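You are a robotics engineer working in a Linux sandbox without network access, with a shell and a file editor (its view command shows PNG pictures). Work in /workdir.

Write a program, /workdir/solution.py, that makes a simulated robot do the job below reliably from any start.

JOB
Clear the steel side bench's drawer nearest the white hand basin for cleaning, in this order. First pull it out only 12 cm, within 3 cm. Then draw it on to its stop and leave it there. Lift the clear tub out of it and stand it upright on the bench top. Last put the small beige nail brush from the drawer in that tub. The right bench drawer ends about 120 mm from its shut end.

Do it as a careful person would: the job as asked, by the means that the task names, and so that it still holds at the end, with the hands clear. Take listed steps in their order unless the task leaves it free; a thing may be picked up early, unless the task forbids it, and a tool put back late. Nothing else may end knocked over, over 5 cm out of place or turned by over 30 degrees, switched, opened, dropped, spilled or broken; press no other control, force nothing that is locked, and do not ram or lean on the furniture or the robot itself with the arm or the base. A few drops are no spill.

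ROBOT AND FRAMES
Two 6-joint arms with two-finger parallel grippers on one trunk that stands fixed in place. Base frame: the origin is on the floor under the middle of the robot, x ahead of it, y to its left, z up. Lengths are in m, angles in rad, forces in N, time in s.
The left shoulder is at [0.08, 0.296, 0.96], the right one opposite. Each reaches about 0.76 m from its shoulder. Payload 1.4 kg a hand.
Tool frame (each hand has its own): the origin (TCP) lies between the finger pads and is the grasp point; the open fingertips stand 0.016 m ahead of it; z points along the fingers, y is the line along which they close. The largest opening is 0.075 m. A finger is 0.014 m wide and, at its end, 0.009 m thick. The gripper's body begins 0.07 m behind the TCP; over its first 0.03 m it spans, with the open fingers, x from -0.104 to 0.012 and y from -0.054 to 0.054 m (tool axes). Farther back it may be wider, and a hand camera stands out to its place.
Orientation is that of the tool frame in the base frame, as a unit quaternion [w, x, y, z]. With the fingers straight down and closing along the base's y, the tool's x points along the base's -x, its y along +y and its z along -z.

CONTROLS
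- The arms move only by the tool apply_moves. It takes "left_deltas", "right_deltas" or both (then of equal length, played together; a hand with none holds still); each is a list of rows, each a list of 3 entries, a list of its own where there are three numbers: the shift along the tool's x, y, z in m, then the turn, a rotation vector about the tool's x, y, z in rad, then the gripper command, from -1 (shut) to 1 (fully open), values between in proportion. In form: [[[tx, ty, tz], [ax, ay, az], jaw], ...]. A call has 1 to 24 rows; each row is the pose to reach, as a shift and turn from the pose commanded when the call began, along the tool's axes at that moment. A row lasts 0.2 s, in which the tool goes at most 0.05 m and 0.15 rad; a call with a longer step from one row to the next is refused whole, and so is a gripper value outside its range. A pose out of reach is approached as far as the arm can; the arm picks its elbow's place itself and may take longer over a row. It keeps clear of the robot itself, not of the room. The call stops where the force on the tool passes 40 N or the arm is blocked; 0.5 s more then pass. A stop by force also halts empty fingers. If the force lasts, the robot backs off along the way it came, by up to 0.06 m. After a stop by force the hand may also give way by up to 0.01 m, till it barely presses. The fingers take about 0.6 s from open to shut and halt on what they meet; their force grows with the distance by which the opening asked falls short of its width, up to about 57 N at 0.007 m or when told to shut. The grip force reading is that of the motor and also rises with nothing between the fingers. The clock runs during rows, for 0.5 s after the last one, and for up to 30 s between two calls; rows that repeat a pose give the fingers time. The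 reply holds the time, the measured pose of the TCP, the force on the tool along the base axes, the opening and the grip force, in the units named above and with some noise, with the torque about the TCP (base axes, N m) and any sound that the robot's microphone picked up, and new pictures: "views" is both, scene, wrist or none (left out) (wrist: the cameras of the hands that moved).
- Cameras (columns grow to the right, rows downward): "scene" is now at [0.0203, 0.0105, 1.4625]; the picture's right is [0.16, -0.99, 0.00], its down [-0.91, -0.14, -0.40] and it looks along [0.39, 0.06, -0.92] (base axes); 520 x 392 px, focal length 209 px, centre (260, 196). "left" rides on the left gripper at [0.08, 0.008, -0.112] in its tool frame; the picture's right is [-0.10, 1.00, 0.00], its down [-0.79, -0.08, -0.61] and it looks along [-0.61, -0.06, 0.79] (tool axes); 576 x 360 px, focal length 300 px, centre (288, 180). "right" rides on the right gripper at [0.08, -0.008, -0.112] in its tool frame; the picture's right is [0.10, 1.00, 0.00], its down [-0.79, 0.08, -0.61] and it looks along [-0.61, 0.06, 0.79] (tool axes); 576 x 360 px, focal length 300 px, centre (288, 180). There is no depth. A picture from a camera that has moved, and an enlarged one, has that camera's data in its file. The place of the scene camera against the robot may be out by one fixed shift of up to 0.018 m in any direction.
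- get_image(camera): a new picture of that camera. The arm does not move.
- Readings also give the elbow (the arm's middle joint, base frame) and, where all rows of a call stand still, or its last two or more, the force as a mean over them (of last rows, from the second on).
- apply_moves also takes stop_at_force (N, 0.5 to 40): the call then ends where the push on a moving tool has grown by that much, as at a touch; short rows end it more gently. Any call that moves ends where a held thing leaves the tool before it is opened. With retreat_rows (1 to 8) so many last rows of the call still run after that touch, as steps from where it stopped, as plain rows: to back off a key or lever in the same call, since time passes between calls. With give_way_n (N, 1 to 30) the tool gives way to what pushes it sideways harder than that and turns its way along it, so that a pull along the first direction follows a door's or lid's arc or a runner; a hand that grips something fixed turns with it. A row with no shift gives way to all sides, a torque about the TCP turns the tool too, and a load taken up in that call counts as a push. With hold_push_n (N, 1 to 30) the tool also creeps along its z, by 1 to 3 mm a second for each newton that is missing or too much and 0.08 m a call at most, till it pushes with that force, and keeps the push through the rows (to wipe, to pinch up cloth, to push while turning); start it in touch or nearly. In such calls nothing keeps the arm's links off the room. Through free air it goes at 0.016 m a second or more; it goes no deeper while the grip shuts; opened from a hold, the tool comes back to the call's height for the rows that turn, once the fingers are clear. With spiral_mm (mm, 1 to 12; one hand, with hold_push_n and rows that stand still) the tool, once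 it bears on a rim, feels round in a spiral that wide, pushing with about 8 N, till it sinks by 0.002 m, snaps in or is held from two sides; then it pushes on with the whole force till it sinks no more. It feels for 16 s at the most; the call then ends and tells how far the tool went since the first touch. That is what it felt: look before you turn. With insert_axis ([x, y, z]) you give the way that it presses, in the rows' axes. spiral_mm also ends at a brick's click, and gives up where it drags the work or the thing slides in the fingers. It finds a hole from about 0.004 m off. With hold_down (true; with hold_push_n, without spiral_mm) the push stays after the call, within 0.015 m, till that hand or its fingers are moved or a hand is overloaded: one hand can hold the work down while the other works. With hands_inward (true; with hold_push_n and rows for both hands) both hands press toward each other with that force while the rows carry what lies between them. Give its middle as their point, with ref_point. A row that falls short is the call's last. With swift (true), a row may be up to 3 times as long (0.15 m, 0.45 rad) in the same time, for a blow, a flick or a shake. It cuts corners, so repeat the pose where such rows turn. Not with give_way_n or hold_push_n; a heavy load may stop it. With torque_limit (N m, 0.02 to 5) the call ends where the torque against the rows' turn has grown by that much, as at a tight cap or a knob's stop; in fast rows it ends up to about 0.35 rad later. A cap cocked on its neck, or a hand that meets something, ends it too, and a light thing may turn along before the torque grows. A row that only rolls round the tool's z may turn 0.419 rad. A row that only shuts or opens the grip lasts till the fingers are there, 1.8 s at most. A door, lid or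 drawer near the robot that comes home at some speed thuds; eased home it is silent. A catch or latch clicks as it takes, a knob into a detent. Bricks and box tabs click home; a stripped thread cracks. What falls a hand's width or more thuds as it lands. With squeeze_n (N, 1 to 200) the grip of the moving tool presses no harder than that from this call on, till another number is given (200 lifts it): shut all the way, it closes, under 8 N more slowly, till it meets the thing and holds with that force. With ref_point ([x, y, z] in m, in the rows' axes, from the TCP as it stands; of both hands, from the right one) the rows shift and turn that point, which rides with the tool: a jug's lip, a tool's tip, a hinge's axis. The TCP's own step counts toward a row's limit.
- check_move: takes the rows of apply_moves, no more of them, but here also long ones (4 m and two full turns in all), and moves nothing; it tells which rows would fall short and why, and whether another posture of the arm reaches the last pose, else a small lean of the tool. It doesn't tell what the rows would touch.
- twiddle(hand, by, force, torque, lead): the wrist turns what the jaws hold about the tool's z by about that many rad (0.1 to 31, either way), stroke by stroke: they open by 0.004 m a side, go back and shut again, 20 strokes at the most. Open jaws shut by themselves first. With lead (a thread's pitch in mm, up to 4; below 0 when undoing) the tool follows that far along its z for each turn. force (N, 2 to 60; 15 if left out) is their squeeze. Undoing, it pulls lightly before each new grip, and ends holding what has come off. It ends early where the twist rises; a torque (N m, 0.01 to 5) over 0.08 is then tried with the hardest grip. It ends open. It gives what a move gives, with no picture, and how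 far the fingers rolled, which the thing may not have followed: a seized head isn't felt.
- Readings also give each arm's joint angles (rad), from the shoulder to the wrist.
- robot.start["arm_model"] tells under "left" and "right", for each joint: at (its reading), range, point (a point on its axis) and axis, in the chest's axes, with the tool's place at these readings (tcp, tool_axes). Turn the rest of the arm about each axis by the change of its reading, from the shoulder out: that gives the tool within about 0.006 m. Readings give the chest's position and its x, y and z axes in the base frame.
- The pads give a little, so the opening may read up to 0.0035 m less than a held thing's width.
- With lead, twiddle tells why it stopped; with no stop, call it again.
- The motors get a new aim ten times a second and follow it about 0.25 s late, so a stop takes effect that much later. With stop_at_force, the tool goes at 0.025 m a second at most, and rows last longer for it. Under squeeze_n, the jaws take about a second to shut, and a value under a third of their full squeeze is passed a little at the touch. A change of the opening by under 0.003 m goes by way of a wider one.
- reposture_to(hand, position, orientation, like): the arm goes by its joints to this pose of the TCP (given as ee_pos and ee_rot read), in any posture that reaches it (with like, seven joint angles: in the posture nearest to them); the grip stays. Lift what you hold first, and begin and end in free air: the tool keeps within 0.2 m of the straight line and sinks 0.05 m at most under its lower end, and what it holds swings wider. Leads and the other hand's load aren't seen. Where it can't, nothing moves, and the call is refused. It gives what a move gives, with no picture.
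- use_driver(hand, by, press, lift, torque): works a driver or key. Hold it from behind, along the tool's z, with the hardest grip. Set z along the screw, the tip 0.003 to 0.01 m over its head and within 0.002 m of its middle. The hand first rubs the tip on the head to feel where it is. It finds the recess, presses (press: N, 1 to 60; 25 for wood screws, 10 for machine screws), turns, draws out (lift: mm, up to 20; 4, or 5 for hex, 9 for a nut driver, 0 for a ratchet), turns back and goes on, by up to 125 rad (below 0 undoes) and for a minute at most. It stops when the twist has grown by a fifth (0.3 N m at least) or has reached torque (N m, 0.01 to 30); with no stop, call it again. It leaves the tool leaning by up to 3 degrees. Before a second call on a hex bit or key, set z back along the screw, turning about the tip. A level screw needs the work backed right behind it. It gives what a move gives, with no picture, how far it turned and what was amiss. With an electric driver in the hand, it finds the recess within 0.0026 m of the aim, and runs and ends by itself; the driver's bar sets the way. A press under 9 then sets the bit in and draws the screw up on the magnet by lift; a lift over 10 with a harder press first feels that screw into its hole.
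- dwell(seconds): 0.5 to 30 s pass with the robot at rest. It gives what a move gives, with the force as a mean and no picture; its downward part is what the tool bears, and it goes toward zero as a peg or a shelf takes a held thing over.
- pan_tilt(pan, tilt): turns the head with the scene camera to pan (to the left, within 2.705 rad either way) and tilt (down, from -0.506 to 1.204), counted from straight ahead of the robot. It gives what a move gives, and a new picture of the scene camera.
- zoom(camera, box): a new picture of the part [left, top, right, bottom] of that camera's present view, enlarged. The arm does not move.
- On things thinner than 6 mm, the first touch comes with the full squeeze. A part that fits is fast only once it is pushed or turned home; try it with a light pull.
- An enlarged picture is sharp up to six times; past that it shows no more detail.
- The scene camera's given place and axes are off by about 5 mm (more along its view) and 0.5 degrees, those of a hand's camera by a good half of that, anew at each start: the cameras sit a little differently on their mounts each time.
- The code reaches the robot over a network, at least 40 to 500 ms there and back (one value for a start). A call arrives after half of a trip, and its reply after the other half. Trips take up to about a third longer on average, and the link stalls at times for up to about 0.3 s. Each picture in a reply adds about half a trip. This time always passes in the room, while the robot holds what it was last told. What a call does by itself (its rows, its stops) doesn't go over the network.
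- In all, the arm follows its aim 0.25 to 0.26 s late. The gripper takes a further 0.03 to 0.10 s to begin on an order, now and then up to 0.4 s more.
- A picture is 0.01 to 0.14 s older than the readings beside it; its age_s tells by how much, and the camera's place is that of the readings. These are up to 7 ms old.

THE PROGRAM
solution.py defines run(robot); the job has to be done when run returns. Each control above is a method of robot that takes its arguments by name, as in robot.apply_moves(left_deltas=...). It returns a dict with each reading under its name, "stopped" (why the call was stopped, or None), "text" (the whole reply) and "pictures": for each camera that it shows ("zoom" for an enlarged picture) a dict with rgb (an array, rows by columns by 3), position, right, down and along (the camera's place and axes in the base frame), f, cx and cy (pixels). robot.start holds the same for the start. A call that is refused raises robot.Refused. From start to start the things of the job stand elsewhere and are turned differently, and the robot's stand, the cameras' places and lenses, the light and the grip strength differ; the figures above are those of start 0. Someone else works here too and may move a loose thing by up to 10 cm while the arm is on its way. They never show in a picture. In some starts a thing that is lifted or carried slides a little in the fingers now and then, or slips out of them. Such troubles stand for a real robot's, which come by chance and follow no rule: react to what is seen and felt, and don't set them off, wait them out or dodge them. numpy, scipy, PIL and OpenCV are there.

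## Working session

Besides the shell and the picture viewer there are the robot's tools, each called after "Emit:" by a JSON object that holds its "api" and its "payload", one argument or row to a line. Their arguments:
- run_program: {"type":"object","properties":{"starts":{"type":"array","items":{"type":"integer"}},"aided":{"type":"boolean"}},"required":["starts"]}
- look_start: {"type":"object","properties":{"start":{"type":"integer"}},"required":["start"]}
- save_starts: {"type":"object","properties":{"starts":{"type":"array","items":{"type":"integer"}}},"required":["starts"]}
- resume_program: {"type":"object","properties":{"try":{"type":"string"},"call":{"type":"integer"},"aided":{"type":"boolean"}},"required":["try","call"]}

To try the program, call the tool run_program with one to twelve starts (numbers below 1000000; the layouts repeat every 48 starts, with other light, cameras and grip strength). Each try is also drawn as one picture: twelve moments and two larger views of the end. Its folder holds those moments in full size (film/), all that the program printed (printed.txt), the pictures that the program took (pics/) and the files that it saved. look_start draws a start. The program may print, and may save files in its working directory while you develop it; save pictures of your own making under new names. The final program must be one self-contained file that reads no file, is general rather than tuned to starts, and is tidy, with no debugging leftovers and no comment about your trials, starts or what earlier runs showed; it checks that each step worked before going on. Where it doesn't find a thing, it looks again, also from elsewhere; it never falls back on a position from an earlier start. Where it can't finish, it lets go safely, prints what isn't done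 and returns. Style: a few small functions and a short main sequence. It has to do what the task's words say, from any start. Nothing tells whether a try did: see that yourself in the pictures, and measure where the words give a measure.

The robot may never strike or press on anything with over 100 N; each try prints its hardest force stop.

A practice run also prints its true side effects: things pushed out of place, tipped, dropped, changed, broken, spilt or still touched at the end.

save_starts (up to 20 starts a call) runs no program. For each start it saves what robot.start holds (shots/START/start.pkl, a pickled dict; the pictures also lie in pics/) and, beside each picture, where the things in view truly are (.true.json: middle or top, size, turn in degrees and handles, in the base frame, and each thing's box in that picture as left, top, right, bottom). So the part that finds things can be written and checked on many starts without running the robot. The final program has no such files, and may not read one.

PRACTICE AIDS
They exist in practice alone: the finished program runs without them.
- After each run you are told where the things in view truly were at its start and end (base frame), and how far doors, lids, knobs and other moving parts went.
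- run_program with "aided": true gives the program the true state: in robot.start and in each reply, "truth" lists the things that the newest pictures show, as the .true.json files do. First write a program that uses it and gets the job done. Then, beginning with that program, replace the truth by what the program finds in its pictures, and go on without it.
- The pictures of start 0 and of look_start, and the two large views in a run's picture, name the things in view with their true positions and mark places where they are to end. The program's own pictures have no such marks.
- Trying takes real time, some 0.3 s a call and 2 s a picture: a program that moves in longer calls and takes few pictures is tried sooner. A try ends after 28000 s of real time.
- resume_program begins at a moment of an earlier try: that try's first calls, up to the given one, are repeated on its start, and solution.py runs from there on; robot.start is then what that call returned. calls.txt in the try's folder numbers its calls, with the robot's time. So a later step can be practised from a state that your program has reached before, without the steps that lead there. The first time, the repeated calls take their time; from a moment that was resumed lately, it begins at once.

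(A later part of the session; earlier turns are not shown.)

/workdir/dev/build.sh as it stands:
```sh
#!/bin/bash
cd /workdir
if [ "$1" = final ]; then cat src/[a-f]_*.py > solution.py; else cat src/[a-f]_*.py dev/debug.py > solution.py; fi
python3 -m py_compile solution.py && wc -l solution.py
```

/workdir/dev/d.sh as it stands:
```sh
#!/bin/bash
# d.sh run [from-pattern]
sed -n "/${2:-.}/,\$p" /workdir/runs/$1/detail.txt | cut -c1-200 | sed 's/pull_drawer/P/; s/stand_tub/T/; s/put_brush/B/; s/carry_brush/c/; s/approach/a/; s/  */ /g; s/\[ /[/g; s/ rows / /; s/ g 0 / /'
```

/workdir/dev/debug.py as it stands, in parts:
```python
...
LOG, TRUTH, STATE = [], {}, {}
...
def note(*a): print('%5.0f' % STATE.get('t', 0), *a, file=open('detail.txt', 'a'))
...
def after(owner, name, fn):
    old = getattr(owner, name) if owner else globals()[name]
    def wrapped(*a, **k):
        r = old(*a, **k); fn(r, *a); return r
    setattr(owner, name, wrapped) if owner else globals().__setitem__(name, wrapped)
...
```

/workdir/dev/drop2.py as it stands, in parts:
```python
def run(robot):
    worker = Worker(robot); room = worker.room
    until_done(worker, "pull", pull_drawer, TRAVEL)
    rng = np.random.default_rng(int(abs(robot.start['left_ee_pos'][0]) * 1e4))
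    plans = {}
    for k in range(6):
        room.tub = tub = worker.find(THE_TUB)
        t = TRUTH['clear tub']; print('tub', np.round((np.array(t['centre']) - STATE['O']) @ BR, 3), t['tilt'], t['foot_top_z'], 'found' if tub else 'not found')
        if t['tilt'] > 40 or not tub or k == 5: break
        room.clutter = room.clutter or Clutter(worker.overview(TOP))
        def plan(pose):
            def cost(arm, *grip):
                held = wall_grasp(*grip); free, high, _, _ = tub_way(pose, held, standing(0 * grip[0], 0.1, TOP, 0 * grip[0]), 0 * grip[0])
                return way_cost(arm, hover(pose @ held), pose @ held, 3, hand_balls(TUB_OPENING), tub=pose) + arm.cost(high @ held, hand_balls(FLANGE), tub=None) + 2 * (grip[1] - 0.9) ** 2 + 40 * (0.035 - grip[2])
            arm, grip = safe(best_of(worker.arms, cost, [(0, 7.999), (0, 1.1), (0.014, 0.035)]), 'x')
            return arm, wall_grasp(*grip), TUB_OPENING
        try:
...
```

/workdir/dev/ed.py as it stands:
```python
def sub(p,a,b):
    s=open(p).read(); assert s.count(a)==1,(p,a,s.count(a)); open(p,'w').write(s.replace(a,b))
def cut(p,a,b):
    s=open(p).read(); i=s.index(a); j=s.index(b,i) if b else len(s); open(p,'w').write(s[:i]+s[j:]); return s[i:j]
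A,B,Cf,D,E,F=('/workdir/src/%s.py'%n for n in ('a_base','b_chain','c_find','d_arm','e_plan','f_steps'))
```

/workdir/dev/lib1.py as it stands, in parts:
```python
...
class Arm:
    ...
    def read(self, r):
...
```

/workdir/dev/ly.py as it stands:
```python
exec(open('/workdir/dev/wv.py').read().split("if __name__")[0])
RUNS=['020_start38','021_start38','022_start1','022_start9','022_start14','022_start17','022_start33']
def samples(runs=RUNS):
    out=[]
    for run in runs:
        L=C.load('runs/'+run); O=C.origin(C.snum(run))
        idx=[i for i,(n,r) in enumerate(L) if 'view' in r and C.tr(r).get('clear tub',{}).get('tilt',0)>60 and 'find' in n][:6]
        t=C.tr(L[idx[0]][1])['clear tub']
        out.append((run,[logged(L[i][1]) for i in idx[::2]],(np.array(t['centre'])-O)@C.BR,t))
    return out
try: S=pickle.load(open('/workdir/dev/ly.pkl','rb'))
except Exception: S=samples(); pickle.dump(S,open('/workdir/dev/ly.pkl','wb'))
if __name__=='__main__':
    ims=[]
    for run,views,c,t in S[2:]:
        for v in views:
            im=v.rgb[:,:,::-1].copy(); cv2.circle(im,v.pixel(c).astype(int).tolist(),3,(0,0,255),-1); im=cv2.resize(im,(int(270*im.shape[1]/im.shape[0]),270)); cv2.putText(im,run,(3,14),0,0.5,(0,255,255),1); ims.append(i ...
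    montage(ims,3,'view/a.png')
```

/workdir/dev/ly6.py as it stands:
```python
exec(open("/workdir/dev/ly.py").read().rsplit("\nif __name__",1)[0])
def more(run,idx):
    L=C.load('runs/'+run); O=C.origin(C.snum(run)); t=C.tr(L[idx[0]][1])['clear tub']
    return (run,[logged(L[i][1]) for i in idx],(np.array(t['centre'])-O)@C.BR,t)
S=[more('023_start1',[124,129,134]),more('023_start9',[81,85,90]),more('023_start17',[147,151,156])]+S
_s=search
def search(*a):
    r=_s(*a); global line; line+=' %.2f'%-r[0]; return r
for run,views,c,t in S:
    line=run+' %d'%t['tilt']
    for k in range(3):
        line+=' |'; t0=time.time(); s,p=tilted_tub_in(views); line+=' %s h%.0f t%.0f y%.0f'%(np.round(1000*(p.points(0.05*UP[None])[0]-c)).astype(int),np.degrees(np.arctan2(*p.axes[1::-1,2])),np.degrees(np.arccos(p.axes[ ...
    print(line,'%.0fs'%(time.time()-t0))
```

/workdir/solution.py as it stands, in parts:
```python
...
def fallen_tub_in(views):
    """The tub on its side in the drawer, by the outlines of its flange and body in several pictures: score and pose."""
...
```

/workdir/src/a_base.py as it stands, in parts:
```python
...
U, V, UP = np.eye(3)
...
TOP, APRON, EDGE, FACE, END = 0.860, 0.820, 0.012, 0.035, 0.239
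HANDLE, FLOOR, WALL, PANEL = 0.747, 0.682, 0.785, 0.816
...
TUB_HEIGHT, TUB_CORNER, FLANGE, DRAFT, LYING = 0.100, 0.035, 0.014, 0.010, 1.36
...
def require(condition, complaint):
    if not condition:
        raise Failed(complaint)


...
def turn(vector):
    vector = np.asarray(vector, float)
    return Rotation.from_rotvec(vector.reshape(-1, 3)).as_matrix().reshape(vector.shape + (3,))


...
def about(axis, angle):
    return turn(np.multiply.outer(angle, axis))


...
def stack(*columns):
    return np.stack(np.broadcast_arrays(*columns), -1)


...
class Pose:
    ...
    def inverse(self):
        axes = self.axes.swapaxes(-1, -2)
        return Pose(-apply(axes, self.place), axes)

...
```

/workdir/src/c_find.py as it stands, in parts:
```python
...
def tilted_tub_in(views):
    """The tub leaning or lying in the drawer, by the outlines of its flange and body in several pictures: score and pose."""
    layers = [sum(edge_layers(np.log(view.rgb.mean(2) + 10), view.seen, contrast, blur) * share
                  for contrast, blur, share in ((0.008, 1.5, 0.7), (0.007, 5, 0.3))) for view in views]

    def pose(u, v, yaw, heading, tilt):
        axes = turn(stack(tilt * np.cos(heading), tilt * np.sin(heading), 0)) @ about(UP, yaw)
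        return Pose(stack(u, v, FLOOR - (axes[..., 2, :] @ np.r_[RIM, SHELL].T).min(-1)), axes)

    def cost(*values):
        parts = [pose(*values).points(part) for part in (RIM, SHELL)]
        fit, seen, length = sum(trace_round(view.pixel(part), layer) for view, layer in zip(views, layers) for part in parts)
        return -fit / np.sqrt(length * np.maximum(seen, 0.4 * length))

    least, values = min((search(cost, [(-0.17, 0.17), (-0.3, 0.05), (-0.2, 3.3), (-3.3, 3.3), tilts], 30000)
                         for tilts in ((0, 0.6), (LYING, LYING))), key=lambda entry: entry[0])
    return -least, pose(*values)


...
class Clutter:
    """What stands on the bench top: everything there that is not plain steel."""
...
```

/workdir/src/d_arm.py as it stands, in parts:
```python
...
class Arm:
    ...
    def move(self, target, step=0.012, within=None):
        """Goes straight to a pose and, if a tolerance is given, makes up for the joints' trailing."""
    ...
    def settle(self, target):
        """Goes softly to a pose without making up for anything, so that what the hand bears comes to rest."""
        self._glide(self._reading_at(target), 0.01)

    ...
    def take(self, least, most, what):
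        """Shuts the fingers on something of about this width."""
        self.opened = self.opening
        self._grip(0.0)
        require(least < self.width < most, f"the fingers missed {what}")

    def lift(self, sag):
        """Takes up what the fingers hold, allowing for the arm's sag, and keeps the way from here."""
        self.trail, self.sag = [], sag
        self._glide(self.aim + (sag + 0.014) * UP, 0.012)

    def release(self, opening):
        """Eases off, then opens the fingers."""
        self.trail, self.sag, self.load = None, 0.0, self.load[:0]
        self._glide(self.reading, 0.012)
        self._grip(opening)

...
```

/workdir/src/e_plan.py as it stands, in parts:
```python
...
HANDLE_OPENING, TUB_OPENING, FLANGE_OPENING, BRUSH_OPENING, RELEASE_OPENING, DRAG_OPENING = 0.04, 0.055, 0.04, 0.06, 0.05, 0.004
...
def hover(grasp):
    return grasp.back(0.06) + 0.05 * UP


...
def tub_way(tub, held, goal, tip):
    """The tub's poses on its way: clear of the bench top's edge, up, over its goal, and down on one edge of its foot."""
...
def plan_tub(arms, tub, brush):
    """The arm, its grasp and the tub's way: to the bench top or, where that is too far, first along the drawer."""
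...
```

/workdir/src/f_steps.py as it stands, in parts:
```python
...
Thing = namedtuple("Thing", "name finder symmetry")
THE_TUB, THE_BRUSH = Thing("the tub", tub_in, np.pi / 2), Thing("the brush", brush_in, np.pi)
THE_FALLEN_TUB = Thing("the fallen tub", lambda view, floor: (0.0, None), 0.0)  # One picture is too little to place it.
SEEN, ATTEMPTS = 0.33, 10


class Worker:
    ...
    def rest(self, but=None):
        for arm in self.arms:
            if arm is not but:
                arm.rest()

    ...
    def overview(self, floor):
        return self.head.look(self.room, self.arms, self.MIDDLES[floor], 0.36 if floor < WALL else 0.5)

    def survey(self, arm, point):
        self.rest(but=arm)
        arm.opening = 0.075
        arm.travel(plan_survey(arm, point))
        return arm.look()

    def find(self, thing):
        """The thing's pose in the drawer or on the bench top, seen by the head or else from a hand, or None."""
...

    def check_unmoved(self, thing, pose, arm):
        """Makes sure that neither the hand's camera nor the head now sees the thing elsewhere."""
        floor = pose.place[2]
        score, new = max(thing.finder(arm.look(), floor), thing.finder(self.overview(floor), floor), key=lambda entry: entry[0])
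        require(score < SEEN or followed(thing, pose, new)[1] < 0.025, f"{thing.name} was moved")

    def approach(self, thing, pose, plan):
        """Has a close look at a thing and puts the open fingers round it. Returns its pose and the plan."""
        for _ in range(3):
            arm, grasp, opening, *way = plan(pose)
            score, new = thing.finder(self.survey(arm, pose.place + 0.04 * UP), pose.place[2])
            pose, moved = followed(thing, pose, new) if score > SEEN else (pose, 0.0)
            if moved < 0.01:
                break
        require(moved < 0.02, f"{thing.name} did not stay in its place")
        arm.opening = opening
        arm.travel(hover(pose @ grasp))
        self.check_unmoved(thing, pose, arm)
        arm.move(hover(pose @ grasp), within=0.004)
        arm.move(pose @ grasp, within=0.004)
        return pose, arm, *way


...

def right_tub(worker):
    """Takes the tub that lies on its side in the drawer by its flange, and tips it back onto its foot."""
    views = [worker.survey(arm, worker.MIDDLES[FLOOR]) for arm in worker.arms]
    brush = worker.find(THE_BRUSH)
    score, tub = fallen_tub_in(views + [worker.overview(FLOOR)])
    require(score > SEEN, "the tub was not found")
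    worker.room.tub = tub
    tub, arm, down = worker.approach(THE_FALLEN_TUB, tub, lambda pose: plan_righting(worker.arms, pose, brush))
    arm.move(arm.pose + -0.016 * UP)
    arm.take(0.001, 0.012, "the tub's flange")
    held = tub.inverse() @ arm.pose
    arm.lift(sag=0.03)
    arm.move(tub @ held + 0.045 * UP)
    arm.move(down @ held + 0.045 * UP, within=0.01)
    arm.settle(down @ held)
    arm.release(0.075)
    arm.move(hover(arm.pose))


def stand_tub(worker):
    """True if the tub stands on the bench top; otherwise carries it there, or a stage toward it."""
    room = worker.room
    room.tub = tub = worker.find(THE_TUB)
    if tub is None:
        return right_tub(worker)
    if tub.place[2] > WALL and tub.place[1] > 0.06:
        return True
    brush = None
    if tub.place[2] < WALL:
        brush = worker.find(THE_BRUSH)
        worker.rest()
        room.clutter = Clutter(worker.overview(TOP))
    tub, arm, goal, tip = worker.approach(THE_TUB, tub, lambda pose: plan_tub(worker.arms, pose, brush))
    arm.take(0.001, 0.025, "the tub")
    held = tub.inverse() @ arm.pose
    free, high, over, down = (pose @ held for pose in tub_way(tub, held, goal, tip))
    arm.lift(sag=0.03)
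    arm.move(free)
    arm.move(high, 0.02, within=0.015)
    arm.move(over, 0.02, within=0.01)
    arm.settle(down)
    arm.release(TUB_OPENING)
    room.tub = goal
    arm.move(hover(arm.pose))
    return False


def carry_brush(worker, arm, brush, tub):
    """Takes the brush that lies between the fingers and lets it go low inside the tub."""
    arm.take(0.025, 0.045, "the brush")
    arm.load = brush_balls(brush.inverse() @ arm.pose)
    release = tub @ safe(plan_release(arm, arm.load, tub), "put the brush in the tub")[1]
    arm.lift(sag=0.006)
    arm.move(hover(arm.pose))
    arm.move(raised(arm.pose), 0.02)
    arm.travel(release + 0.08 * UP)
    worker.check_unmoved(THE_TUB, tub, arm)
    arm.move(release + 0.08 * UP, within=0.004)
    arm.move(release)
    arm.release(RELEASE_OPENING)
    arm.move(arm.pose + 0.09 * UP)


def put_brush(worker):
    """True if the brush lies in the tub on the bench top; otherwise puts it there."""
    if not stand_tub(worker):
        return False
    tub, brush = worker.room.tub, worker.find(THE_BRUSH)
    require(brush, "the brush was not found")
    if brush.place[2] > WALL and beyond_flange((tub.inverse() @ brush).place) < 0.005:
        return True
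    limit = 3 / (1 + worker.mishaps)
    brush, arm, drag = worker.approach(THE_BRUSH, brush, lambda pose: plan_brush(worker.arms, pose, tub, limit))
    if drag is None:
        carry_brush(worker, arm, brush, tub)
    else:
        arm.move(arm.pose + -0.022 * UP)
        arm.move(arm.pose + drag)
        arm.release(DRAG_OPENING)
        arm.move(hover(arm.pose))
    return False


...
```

```bash
cd /workdir; cat > /tmp/e.py <<'EOF'
exec(open('/workdir/dev/ed.py').read())
sub(Cf,'''    def pose(u, v, yaw, heading, tilt):
        axes = turn(stack(tilt * np.cos(heading), tilt * np.sin(heading), 0)) @ about(UP, yaw)
''','''    def pose(u, v, heading, roll, tilt):
        axes = about(UP, heading) @ about(U, tilt) @ about(UP, roll - heading * np.cos(tilt))
''')
sub(Cf,'''        return -fit / np.sqrt(length * np.maximum(seen, 0.4 * length))
''','''        return 0.04 * (values[-1] < LYING) - fit / np.sqrt(length * np.maximum(seen, 0.4 * length))
''')
sub(Cf,"[(-0.17, 0.17), (-0.3, 0.05), (-0.2, 3.3), (-3.3, 3.3), tilts]","[(-0.17, 0.17), (-0.3, 0.05), (-3.3, 3.3), (-0.2, 3.3), tilts]")
sub(F,'''THE_FALLEN_TUB = Thing("the fallen tub", lambda view, floor: (0.0, None), 0.0)  # One picture is too little to place it.
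SEEN, ATTEMPTS = 0.33, 10

''','''THE_TILTED_TUB = Thing("the tilted tub", lambda view, floor: (0.0, None), 0.0)  # One picture is too little to place it.
SEEN, ATTEMPTS = 0.33, 10


def floor_under(pose):
    return FLOOR if pose.place[2] < WALL else TOP

''')
sub(F,'''    def check_unmoved(self''','''    def find_tilted_tub(self):
        views = [self.survey(arm, self.MIDDLES[FLOOR]) for arm in self.arms]
        self.rest()
        score, tub = tilted_tub_in(views + [self.overview(FLOOR)])
        require(score > SEEN, "the tub was not found")
        return tub

    def check_unmoved(self''')
sub(F,"        floor = pose.place[2]\n","        floor = floor_under(pose)\n")
sub(F,"pose.place + 0.04 * UP), pose.place[2])","pose.place + 0.04 * UP), floor_under(pose))")
sub(F,'''def right_tub(worker):
    """Takes the tub that lies on its side in the drawer by its flange, and tips it back onto its foot."""
    views = [worker.survey(arm, worker.MIDDLES[FLOOR]) for arm in worker.arms]
    brush = worker.find(THE_BRUSH)
    score, tub = fallen_tub_in(views + [worker.overview(FLOOR)])
    require(score > SEEN, "the tub was not found")
    worker.room.tub = tub
    tub, arm, down = worker.approach(THE_FALLEN_TUB, tub,''','''def right_tub(worker, tub, brush):
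    """Takes the tub that lies on its side in the drawer by its flange, and tips it back onto its foot."""
    tub, arm, down = worker.approach(THE_TILTED_TUB, tub,''')
cut(F,'def stand_tub(worker):','def carry_brush(')
sub(F,'def carry_brush(','''def carry_tub(worker, thing, tub, brush):
    """Takes the tub by a wall and stands it on the bench top, or a stage toward it."""
    tub, arm, goal, tip = worker.approach(thing, tub, lambda pose: plan_tub(worker.arms, pose, brush))
    arm.take(0.001, 0.025, "the tub")
    held = tub.inverse() @ arm.pose
    free, high, over, down = (pose @ held for pose in tub_way(tub, held, goal, tip))
    arm.lift(sag=0.03)
    arm.move(free)
    arm.move(high, 0.02, within=0.015)
    arm.move(over, 0.02, within=0.01)
    arm.settle(down)
    arm.release(TUB_OPENING)
    worker.room.tub = goal
    arm.move(hover(arm.pose))


def stand_tub(worker):
    """True if the tub stands on the bench top; otherwise works toward that."""
    room, brush = worker.room, None
    upright = worker.find(THE_TUB)
    room.tub = tub = upright or worker.find_tilted_tub()
    if floor_under(tub) == TOP and tub.place[1] > 0.06:
        return True
    if floor_under(tub) == FLOOR:
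        brush = worker.find(THE_BRUSH)
        worker.rest()
        room.clutter = Clutter(worker.overview(TOP))
    if tub.axes[2, 2] < 0.5:
        right_tub(worker, tub, brush)
    else:
        carry_tub(worker, THE_TUB if upright else THE_TILTED_TUB, tub, brush)
    return False


def carry_brush(''')
sub(F,"if brush.place[2] > WALL and beyond","if floor_under(brush) == TOP and beyond")
EOF
python3 /tmp/e.py; grep -n "place\[2\] *[<>]\|place\[\.\.\., 2\] *[<>]" src/*.py; grep -n "upright" src/*.py | cut -c1-120; sed -i 's/range(3):\n        line/range(2):\n        line/' dev/ly6.py; sed -i 's/for k in range(3)/for k in range(2)/' dev/ly6.py; timeout 570 python3 dev/ly6.py
```

```text
src/d_arm.py:93:        return self.opening == 0 or self.pose.place[2] < TOP + 0.12
src/e_plan.py:85:    free = tub + stack(0, shift * (tub.place[..., 2] < WALL), 0.014)
src/e_plan.py:87:    lift = np.where(goal.place[..., 2] < WALL, 0.02, 0.045)
src/e_plan.py:137:    if best.cost > 2 and tub.place[2] < WALL:
src/e_plan.py:225:    if best.cost > limit and brush.place[2] < WALL and norm(inward) > 0.015:
src/f_steps.py:12:    return FLOOR if pose.place[2] < WALL else TOP
src/c_find.py:36:    """The upright tub on this floor, by its pale flange: the score and the pose of its foot."""
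src/f_steps.py:161:    upright = worker.find(THE_TUB)
src/f_steps.py:162:    room.tub = tub = upright or worker.find_tilted_tub()
src/f_steps.py:172:        carry_tub(worker, THE_TUB if upright else THE_TILTED_TUB, tub, brush)
023_start1 19 | 0.40 0.30 [ 5  3 -2] h-26 t15 y-2 | 0.44 0.32 [ 3  1 -1] h-22 t17 y-1 23s
023_start9 78 | 0.34 0.45 [-5 -2  0] h-17 t78 y-1 | 0.34 0.45 [-5 -1  1] h-18 t78 y-9 19s
023_start17 78 | 0.30 0.35 [ 7 -1  0] h86 t78 y-2 | 0.30 0.36 [7 0 0] h86 t78 y-2 19s
020_start38 78 | 0.31 0.45 [2 1 0] h-129 t78 y-4 | 0.31 0.45 [2 1 0] h-129 t78 y-6 22s
021_start38 78 | 0.29 0.38 [-5 -2  7] h97 t78 y89 | 0.30 0.45 [ 0 -1  0] h94 t78 y-0 32s
022_start1 78 | 0.28 0.47 [-4 -5  3] h64 t78 y-4 | 0.28 0.47 [-4 -3  3] h65 t78 y-3 27s
022_start9 78 | 0.36 0.57 [-1 -1  1] h159 t78 y6 | 0.36 0.57 [ 0 -1  1] h159 t78 y7 25s
022_start14 78 | 0.33 0.58 [-1  0  0] h-93 t78 y1 | 0.33 0.58 [-1  0  0] h-93 t78 y4 22s
022_start17 79 | 0.30 0.39 [-3  0  8] h58 t78 y-18 | 0.30 0.39 [-5 -7  8] h52 t78 y-3 25s
022_start33 78 | 0.30 0.40 [10  3 -2] h-71 t78 y-88 | 0.30 0.43 [-1  1  1] h-74 t78 y-7 23s
```

```bash
cd /workdir; sed -i "s/if t\['tilt'\] > 40 or not tub/if not tub/" dev/drop2.py; cat >> dev/debug.py <<'EOF'
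after(None, 'tilted_tub_in', lambda r, *a: note('  tilted', '%.2f' % r[0], r[1].place, r[1].axes[:, 2], TRUTH.get('clear tub', {}).get('tilt')))
EOF
cat src/[a-f]_*.py dev/drop2.py dev/debug.py > solution.py; python3 -m py_compile solution.py
```

```text
(no output)
```

Emit:
{"api": "run_program", "payload": {
  "starts": [1,9,17],
  "aided": true
}}

```text
start 1: the program ran to its end; ended at 641 s after 258 calls; force stops 0; side effects: spare gastro tub was dropped, not set down; picture: runs/024_start1/film.png
truly, at the start (base frame, m): right bench drawer middle [0.822, 0.178, 0.714], slid to 0.0 (shut 0.0, open 0.36); steel pan middle [0.532, 0.457, 0.91], turned -45.0 degrees; middle bench drawer middle [0.535, 0.465, 0.714], slid to 0.0 (shut 0.0, open 0.36)
truly, at the end (base frame, m): right bench drawer middle [0.568, -0.077, 0.714], slid to 0.3597 (shut 0.0, open 0.36); clear tub middle [0.637, 0.168, 0.91], turned -79.0 degrees; side bench top [0.58, 0.58, 0.86], turned -135.0 degrees; nail brush middle [0.649, 0.158, 0.881], turned 5.0 degrees; steel pan middle [0.532, 0.457, 0.91], turned -45.0 degrees; flour scoop middle [0.36, 0.626, 0.887], turned -43.0 degrees; middle bench drawer middle [0.535, 0.465, 0.714], slid to 0.0 (shut 0.0, open 0.36)
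truly, parts that move: right bench drawer slides from 0 (shut) to 360 (open) mm: 0 at the start, 0 to 360 on the way, 359.7 at the end; middle bench drawer slides from 0 (shut) to 360 (open) mm: 0 at the start, 0 to 0 on the way, 0 at the end
tub [ 0.023 -0.136  0.731] 0 [0.681, 0.781] found
drop from 0.64 at 3 0.0001
tub [ 0.071 -0.211  0.731] 0 [0.681, 0.781] found
drop from 0.91 at 3 0.0003
tub [-0.107 -0.208  0.737] 5 [0.679, 0.796] found
drop from 0.79 at 3 0.0
tub [-0.028 -0.126  0.748] 15 [0.67, 0.827] found
drop from 0.86 at 1 0.0167
tub [-0.008 -0.105  0.731] 0 [0.681, 0.781] found
drop from 0.88 at 1 0.0109
tub [-0.023 -0.097  0.751] 78 [0.661, 0.84] not found
Done.
END out 0.3597 tub [-0.124  0.068  0.86 ] 0 brush [0.016 0.001 0.004]

start 9: the program ran to its end; ended at 542 s after 238 calls; force stops 0; side effects: spare gastro tub was dropped, not set down; picture: runs/024_start9/film.png
truly, at the start (base frame, m): right bench drawer middle [0.787, 0.142, 0.714], slid to 0.0 (shut 0.0, open 0.36); steel pan middle [0.496, 0.422, 0.91], turned -45.0 degrees; middle bench drawer middle [0.5, 0.429, 0.714], slid to 0.0 (shut 0.0, open 0.36)
truly, at the end (base frame, m): right bench drawer middle [0.533, -0.112, 0.714], slid to 0.3592 (shut 0.0, open 0.36); clear tub middle [0.659, 0.145, 0.91], turned -153.0 degrees; side bench top [0.544, 0.544, 0.86], turned -135.0 degrees; nail brush middle [0.671, 0.148, 0.882], turned 49.0 degrees; steel pan middle [0.496, 0.422, 0.91], turned -45.0 degrees; flour scoop middle [0.325, 0.591, 0.887], turned -43.0 degrees; middle bench drawer middle [0.5, 0.429, 0.714], slid to 0.0 (shut 0.0, open 0.36)
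truly, parts that move: right bench drawer slides from 0 (shut) to 360 (open) mm: 0 at the start, 0 to 360 on the way, 359.2 at the end; middle bench drawer slides from 0 (shut) to 360 (open) mm: 0 at the start, 0 to 0 on the way, 0 at the end; double wall unit light button slides from 0 (shut) to 2 (open) mm: -0 at the start, -0 to -0 on the way, -0 at the end
tub [ 0.031 -0.089  0.731] 0 [0.681, 0.781] found
drop from 0.95 at 3 0.0001
tub [-0.068 -0.062  0.731] 0 [0.681, 0.781] found
drop from 0.64 at 1 0.0182
tub [-0.013 -0.175  0.731] 0 [0.681, 0.781] found
drop from 0.7 at 1 0.0173
tub [-0.052 -0.233  0.737] 6 [0.679, 0.794] found
drop from 0.83 at 3 0.0001
tub [ 0.074 -0.201  0.731] 0 [0.681, 0.781] found
drop from 0.81 at 3 0.0001
tub [-0.063 -0.207  0.731] 0 [0.681, 0.781] found
Done.
END out 0.3592 tub [-0.093  0.118  0.86 ] 0 brush [0.006 0.011 0.004]

start 17: the program ran to its end; ended at 576 s after 226 calls; force stops 0; side effects: none; picture: runs/024_start17/film.png
truly, at the start (base frame, m): right bench drawer middle [0.787, 0.142, 0.714], slid to 0.0 (shut 0.0, open 0.36); steel pan middle [0.496, 0.422, 0.91], turned -45.0 degrees; middle bench drawer middle [0.5, 0.429, 0.714], slid to 0.0 (shut 0.0, open 0.36)
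truly, at the end (base frame, m): right bench drawer middle [0.533, -0.112, 0.714], slid to 0.3598 (shut 0.0, open 0.36); clear tub middle [0.673, 0.147, 0.91], turned -103.0 degrees; side bench top [0.544, 0.544, 0.86], turned -135.0 degrees; nail brush middle [0.683, 0.148, 0.881], turned -157.0 degrees; steel pan middle [0.496, 0.422, 0.91], turned -45.0 degrees; flour scoop middle [0.325, 0.591, 0.887], turned -43.0 degrees; middle bench drawer middle [0.5, 0.429, 0.714], slid to 0.0 (shut 0.0, open 0.36)
truly, parts that move: right bench drawer slides from 0 (shut) to 360 (open) mm: 0 at the start, 0 to 360 on the way, 359.8 at the end; middle bench drawer slides from 0 (shut) to 360 (open) mm: 0 at the start, 0 to 0 on the way, 0 at the end; double wall unit light button slides from 0 (shut) to 2 (open) mm: -0 at the start, -0 to -0 on the way, -0 at the end
tub [ 0.069 -0.081  0.731] 0 [0.681, 0.781] found
drop from 0.64 at 1 0.0182
tub [-0.017 -0.132  0.731] 0 [0.681, 0.781] found
drop from 0.86 at 1 0.0179
tub [-0.082 -0.225  0.751] 78 [0.661, 0.84] not found
Done.
END out 0.3598 tub [-0.084  0.129  0.86 ] 0 brush [0.006 0.008 0.004]
```

```bash
cd /workdir; for s in 1 17; do dev/d.sh 024_start$s REAL | grep -v ' reg \|reposture\|rest.travel\|plan_survey' | sed -n '/tilted/,/carry_tub.take/p' | cut -c1-170; done
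```

```text
 384 #170 T.find_tilted_tub.survey.travel l 19 f [-1 0 1] w 0.0748 at [-0.11 -0.157 0.933] lag [-2 0 -4] 1 
 395 #174 T.find_tilted_tub.survey.travel r 14 f [-4 -12 -4] w 0.0749 at [-0.034 -0.229 0.945] lag [-1 0 -7] 1 
 402 search <genexpr> -0.4 [-0.016, -0.113, 2.984, 0.978, 0.216]
 402 search <genexpr> -0.4 [-0.066, -0.072, 1.066, 3.3, 1.36]
 402 tilted 0.44 [-0.066 -0.072 0.743] [0.856 -0.473 0.209] 78
 402 find nail brush head 0.682 0.51 [-0.131 -0.085 0.682] 0 err [1. -4. 1.] 3 tilt 0
 402 find nail brush head 0.86 0.18 [-0.192 0.01 0.86 ] 87 err [-60. 91. 179.] -90 tilt 0
 402 search plan_righting 1.9 [0.592, 0.787, 0.006, 0.058, -0.152, 0.013]
 402 search plan_righting 1.3 [0.182, 0.658, 0.005, 0.04, -0.173, 0.022]
 444 #182 T.right_tub.a.survey.travel r 16 f [0 -3 0] w 0.0749 at [-0.096 -0.19 0.971] lag [1 0 -3] 1 
 447 #184 T.right_tub.a.travel r 10 f [0 -1 0] w 0.0398 at [-0.033 -0.143 0.955] lag [7 1 -4] 1 
 449 #187 T.right_tub.a.move r 2 f [-2 -3 -1] w 0.0398 at [-0.024 -0.142 0.952] lag [4 1 -5] 1 
 452 #188 T.right_tub.a.move r 14 f [-3 -6 0] w 0.0398 at [0.002 -0.115 0.856] lag [3 1 -7] 0 
 453 #189 T.right_tub.move r 3 f [0 1 2] w 0.0398 at [0.003 -0.111 0.845] lag [1 -2 -11] 1 
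 455 #190 T.right_tub.take r 5 f [-1 0 2] w 0.0034 g 56 at [0.003 -0.112 0.843] lag [1 -2 -9] 1 
 457 #191 T.right_tub.lift r 6 f [-1 -7 -4] w 0.0034 g 56 at [0. -0.124 0.86 ] lag [4 10 17] 3 
 458 #192 T.right_tub.move r 4 f [0 -2 -5] w 0.0034 g 56 at [0.003 -0.113 0.879] lag [5 11 26] 4 
 464 #193 T.right_tub.move r 23 f [0 11 -4] w 0.0034 g 56 at [-0.003 -0.142 0.889] lag [3 2 28] 4 
 466 #194 T.right_tub.settle r 11 f [0 -2 1] w 0.0034 g 56 at [-0.005 -0.15 0.848] lag [1 -1 -2] 2 
 467 #195 T.right_tub.release r 1 f [0 -3 -1] w 0.0034 g 56 at [-0.006 -0.15 0.847] lag [0 0 0] 0 
 469 #196 T.right_tub.release r 5 f [0 -2 0] w 0.0749 at [-0.007 -0.149 0.848] lag [2 -1 0] 0 
 472 #197 T.right_tub.move r 12 f [1 2 -3] w 0.0749 at [-0.053 -0.168 0.914] lag [-1 1 13] 2 
 479 find clear tub head 0.682 0.69 [0.011 -0.161 0.682] 66 err [-2. 0. 1.] 0 tilt 0
 479 find clear tub head 0.86 0.22 [0.07 0.052 0.86 ] 90 err [57. 213. 179.] 24 tilt 0
 479 find nail brush head 0.682 0.51 [-0.131 -0.085 0.682] 0 err [1. -4. 1.] 3 tilt 0
 479 find nail brush head 0.86 0.18 [-0.166 -0.036 0.86 ] 162 err [-34. 45. 179.] -15 tilt 0
 479 search plan_tub 5.1 [7.921, 0.82, 0.029, -0.12, 0.07, 0.384, 0.123]
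 479 search plan_tub 6.8 [0.804, 0.935, 0.016, -0.135, 0.072, 0.499, 0.431]
 479 search plan_tub 4.7 [0.006, -0.158, -0.11, 0.732, 0.91, 0.014, -0.128, 0.07, 0.393, 0.059]
 479 search plan_tub 6.0 [0.025, -0.153, -0.913, 0.319, 0.863, 0.021, -0.121, 0.07, -0.301, 0.45]
 479 search plan_tub 4.7 [0.013, -0.163, -0.247, 1.11, 7.87, 0.705, 0.025, 0.008]
 479 search plan_tub 4.6 [0.005, -0.16, -0.132, 1.374, 7.56, 0.373, 0.029, -0.0]
 519 #205 T.carry_tub.a.survey.travel l 22 f [-12 -1 -3] w 0.0748 at [-0.105 -0.176 0.916] lag [2 -2 -5] 1 
 519 find clear tub hand 0.682 0.65 [0.013 -0.161 0.682] 66 err [0. 0. 1.] 0 tilt 0
 525 #207 T.carry_tub.a.travel l 15 f [2 -1 2] w 0.0548 at [-0.046 -0.224 0.853] lag [-2 1 -9] 1 
 525 find clear tub hand 0.682 0.43 [0.007 -0.153 0.682] 66 err [-6. 8. 1.] 0 tilt 0
 525 find clear tub head 0.682 0.24 [0.009 -0.159 0.682] 66 err [-4. 2. 1.] 0 tilt 0
 529 #210 T.carry_tub.a.move l 1 f [2 0 2] w 0.0548 at [-0.049 -0.222 0.843] lag [-2 1 -8] 1 
 532 #211 T.carry_tub.a.move l 13 f [-6 -1 2] w 0.0548 at [-0.012 -0.238 0.75 ] lag [2 -1 -5] 0 
 533 #212 T.carry_tub.a.move l 1 f [-5 -1 0] w 0.0548 at [-0.007 -0.239 0.753] lag [1 -2 -4] 0 
 535 #213 T.carry_tub.take l 5 f [-3 0 1] w 0.0170 g 56 at [-0.002 -0.236 0.757] lag [-4 -5 -8] 2 | in hand [29 74 6] foot 0.680 tilt 1
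 248 #105 T.find_tilted_tub.survey.travel l 2 f [-2 0 -2] w 0.0751 at [-0.116 -0.146 0.931] lag [0 0 -3] 1 
 259 #109 T.find_tilted_tub.survey.travel r 15 f [-2 -6 -2] w 0.0748 at [-0.03 -0.213 0.948] lag [1 1 -2] 1 
 265 search <genexpr> -0.2 [-0.075, -0.204, 2.008, 1.41, 0.104]
 265 search <genexpr> -0.3 [-0.076, -0.174, -0.114, 0.047, 1.36]
 265 tilted 0.34 [-0.076 -0.174 0.744] [-0.111 -0.972 0.209] 78
 265 find nail brush head 0.682 0.58 [-0.139 -0.109 0.682] 45 err [0. -2. 1.] 1 tilt 0
 265 find nail brush head 0.86 0.14 [-0.206 0.016 0.86 ] 102 err [-67. 123. 179.] 58 tilt 0
 265 search plan_righting 0.7 [0.333, 0.429, 0.002, 0.032, -0.176, 0.603]
 265 search plan_righting 12.7 [0.854, 0.779, -0.04, 0.042, -0.156, 0.996]
 303 #117 T.right_tub.a.survey.travel l 20 f [-3 0 0] w 0.0751 at [-0.169 -0.178 0.986] lag [0 1 -2] 1 
 307 #119 T.right_tub.a.travel l 8 f [-10 -1 -3] w 0.0401 at [-0.111 -0.234 0.961] lag [0 -3 -3] 1 
 308 #122 T.right_tub.a.move l 1 f [-7 1 -4] w 0.0401 at [-0.111 -0.237 0.958] lag [1 -3 -2] 1 
 312 #123 T.right_tub.a.move l 14 f [-2 1 0] w 0.0401 at [-0.085 -0.252 0.861] lag [-1 -2 -8] 0 
 313 #124 T.right_tub.a.move l 1 f [4 0 0] w 0.0401 at [-0.088 -0.252 0.85 ] lag [0 -1 -2] 0 
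 314 #125 T.right_tub.a.move l 1 f [2 1 -2] w 0.0401 at [-0.089 -0.251 0.851] lag [2 -2 2] 0 
 315 #126 T.right_tub.a.move l 1 f [-4 0 -2] w 0.0401 at [-0.087 -0.251 0.853] lag [2 -2 4] 1 
 316 #127 T.right_tub.move l 3 f [-7 0 1] w 0.0401 at [-0.083 -0.251 0.849] lag [-3 -1 -8] 1 
 318 #128 T.right_tub.take l 5 f [0 0 2] w 0.0032 g 56 at [-0.082 -0.252 0.848] lag [-3 -1 -7] 1 
 320 #129 T.right_tub.lift l 6 f [-6 1 -4] w 0.0032 g 57 at [-0.085 -0.251 0.873] lag [-1 -1 12] 0 
 321 #130 T.right_tub.move l 3 f [-11 -1 -6] w 0.0032 g 57 at [-0.085 -0.251 0.893] lag [2 -2 12] 1 
 328 #132 T.right_tub.move l 5 f [-2 -2 -1] w 0.0032 g 57 at [0.003 -0.128 0.885] lag [7 -1 21] 4 
 330 #133 T.right_tub.move l 3 f [4 2 -2] w 0.0032 g 56 at [0.012 -0.126 0.895] lag [5 -2 20] 4 
 332 #134 T.right_tub.settle l 10 f [-4 -3 2] w 0.0032 g 57 at [0.008 -0.126 0.851] lag [2 -1 -2] 1 
 333 #135 T.right_tub.release l 1 f [5 1 0] w 0.0032 g 58 at [0.008 -0.127 0.851] lag [0 0 0] 0 
 335 #136 T.right_tub.release l 5 f [-2 0 1] w 0.0749 at [0.008 -0.124 0.853] lag [0 -2 -2] 0 
 338 #137 T.right_tub.move l 13 f [10 3 0] w 0.0749 at [-0.033 -0.102 0.927] lag [-3 0 8] 0 
 346 find clear tub head 0.682 0.67 [0.005 -0.157 0.682] 33 err [-3. -1. 1.] 1 tilt 0
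 346 find clear tub head 0.86 0.22 [0.07 0.06 0.86] 90 err [62. 216. 179.] 58 tilt 0
 346 find nail brush head 0.682 0.58 [-0.139 -0.107 0.682] 45 err [0. -0. 1.] 1 tilt 0
 346 find nail brush head 0.86 0.13 [-0.204 0.016 0.86 ] 102 err [-65. 123. 179.] 58 tilt 0
 346 search plan_tub 2.1 [7.935, 0.955, 0.022, -0.104, 0.129, 0.072, 0.081]
 346 search plan_tub 4.4 [0.288, 0.688, 0.031, -0.116, 0.099, 0.366, 0.441]
 346 search plan_tub 1.5 [0.014, -0.111, -0.487, 0.521, 0.88, 0.018, -0.095, 0.133, 0.166, 0.107]
 346 search plan_tub 1.7 [0.019, -0.088, 0.604, -0.194, 0.845, 0.017, -0.104, 0.103, 0.426, 0.37]
 346 search plan_tub 1.3 [0.017, -0.167, -0.539, 1.618, 7.804, 0.572, 0.029, -0.003]
 346 search plan_tub 1.3 [0.016, -0.15, -0.487, 0.047, 4.689, 0.22, 0.029, 0.002]
 389 #146 T.carry_tub.a.survey.travel l 21 f [-3 0 0] w 0.0749 at [-0.108 -0.166 0.915] lag [1 1 -3] 1 
 389 find clear tub hand 0.682 0.61 [0.009 -0.157 0.682] 30 err [1. -1. 1.] -2 tilt 0
 395 #148 T.carry_tub.a.travel l 14 f [-14 -3 -1] w 0.0551 at [-0.078 -0.171 0.857] lag [0 2 -4] 1 
 395 find clear tub hand 0.682 0.49 [0.001 -0.155 0.682] 120 err [-7. 1. 1.] 88 tilt 0
 395 find clear tub head 0.682 0.49 [0.005 -0.157 0.682] 33 err [-3. -1. 1.] 1 tilt 0
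 399 #151 T.carry_tub.a.move l 1 f [-2 -1 0] w 0.0551 at [-0.075 -0.169 0.856] lag [-2 1 -7] 1 
 402 #152 T.carry_tub.a.move l 14 f [-4 0 1] w 0.0551 at [-0.062 -0.195 0.752] lag [-1 -2 -6] 0 
 404 #153 T.carry_tub.take l 5 f [-7 0 2] w 0.0168 g 56 at [-0.053 -0.193 0.756] lag [-10 -4 -10] 3 | in hand [11 72 24] foot 0.680 tilt 2
```

```bash
cd /workdir; cat > /tmp/e.py <<'EOF'
exec(open('/workdir/dev/ed.py').read())
sub(F,'''        require(score > SEEN, "the tub was not found")''','''        require(score > GLIMPSED, "the tub was not found")''')
sub(F,"SEEN, ATTEMPTS = 0.33, 10","SEEN, GLIMPSED, ATTEMPTS = 0.33, 0.28, 10")
EOF
python3 /tmp/e.py; dev/build.sh; rm -rf src_v3; cp -r src src_v3
```

```text
1369 solution.py
```

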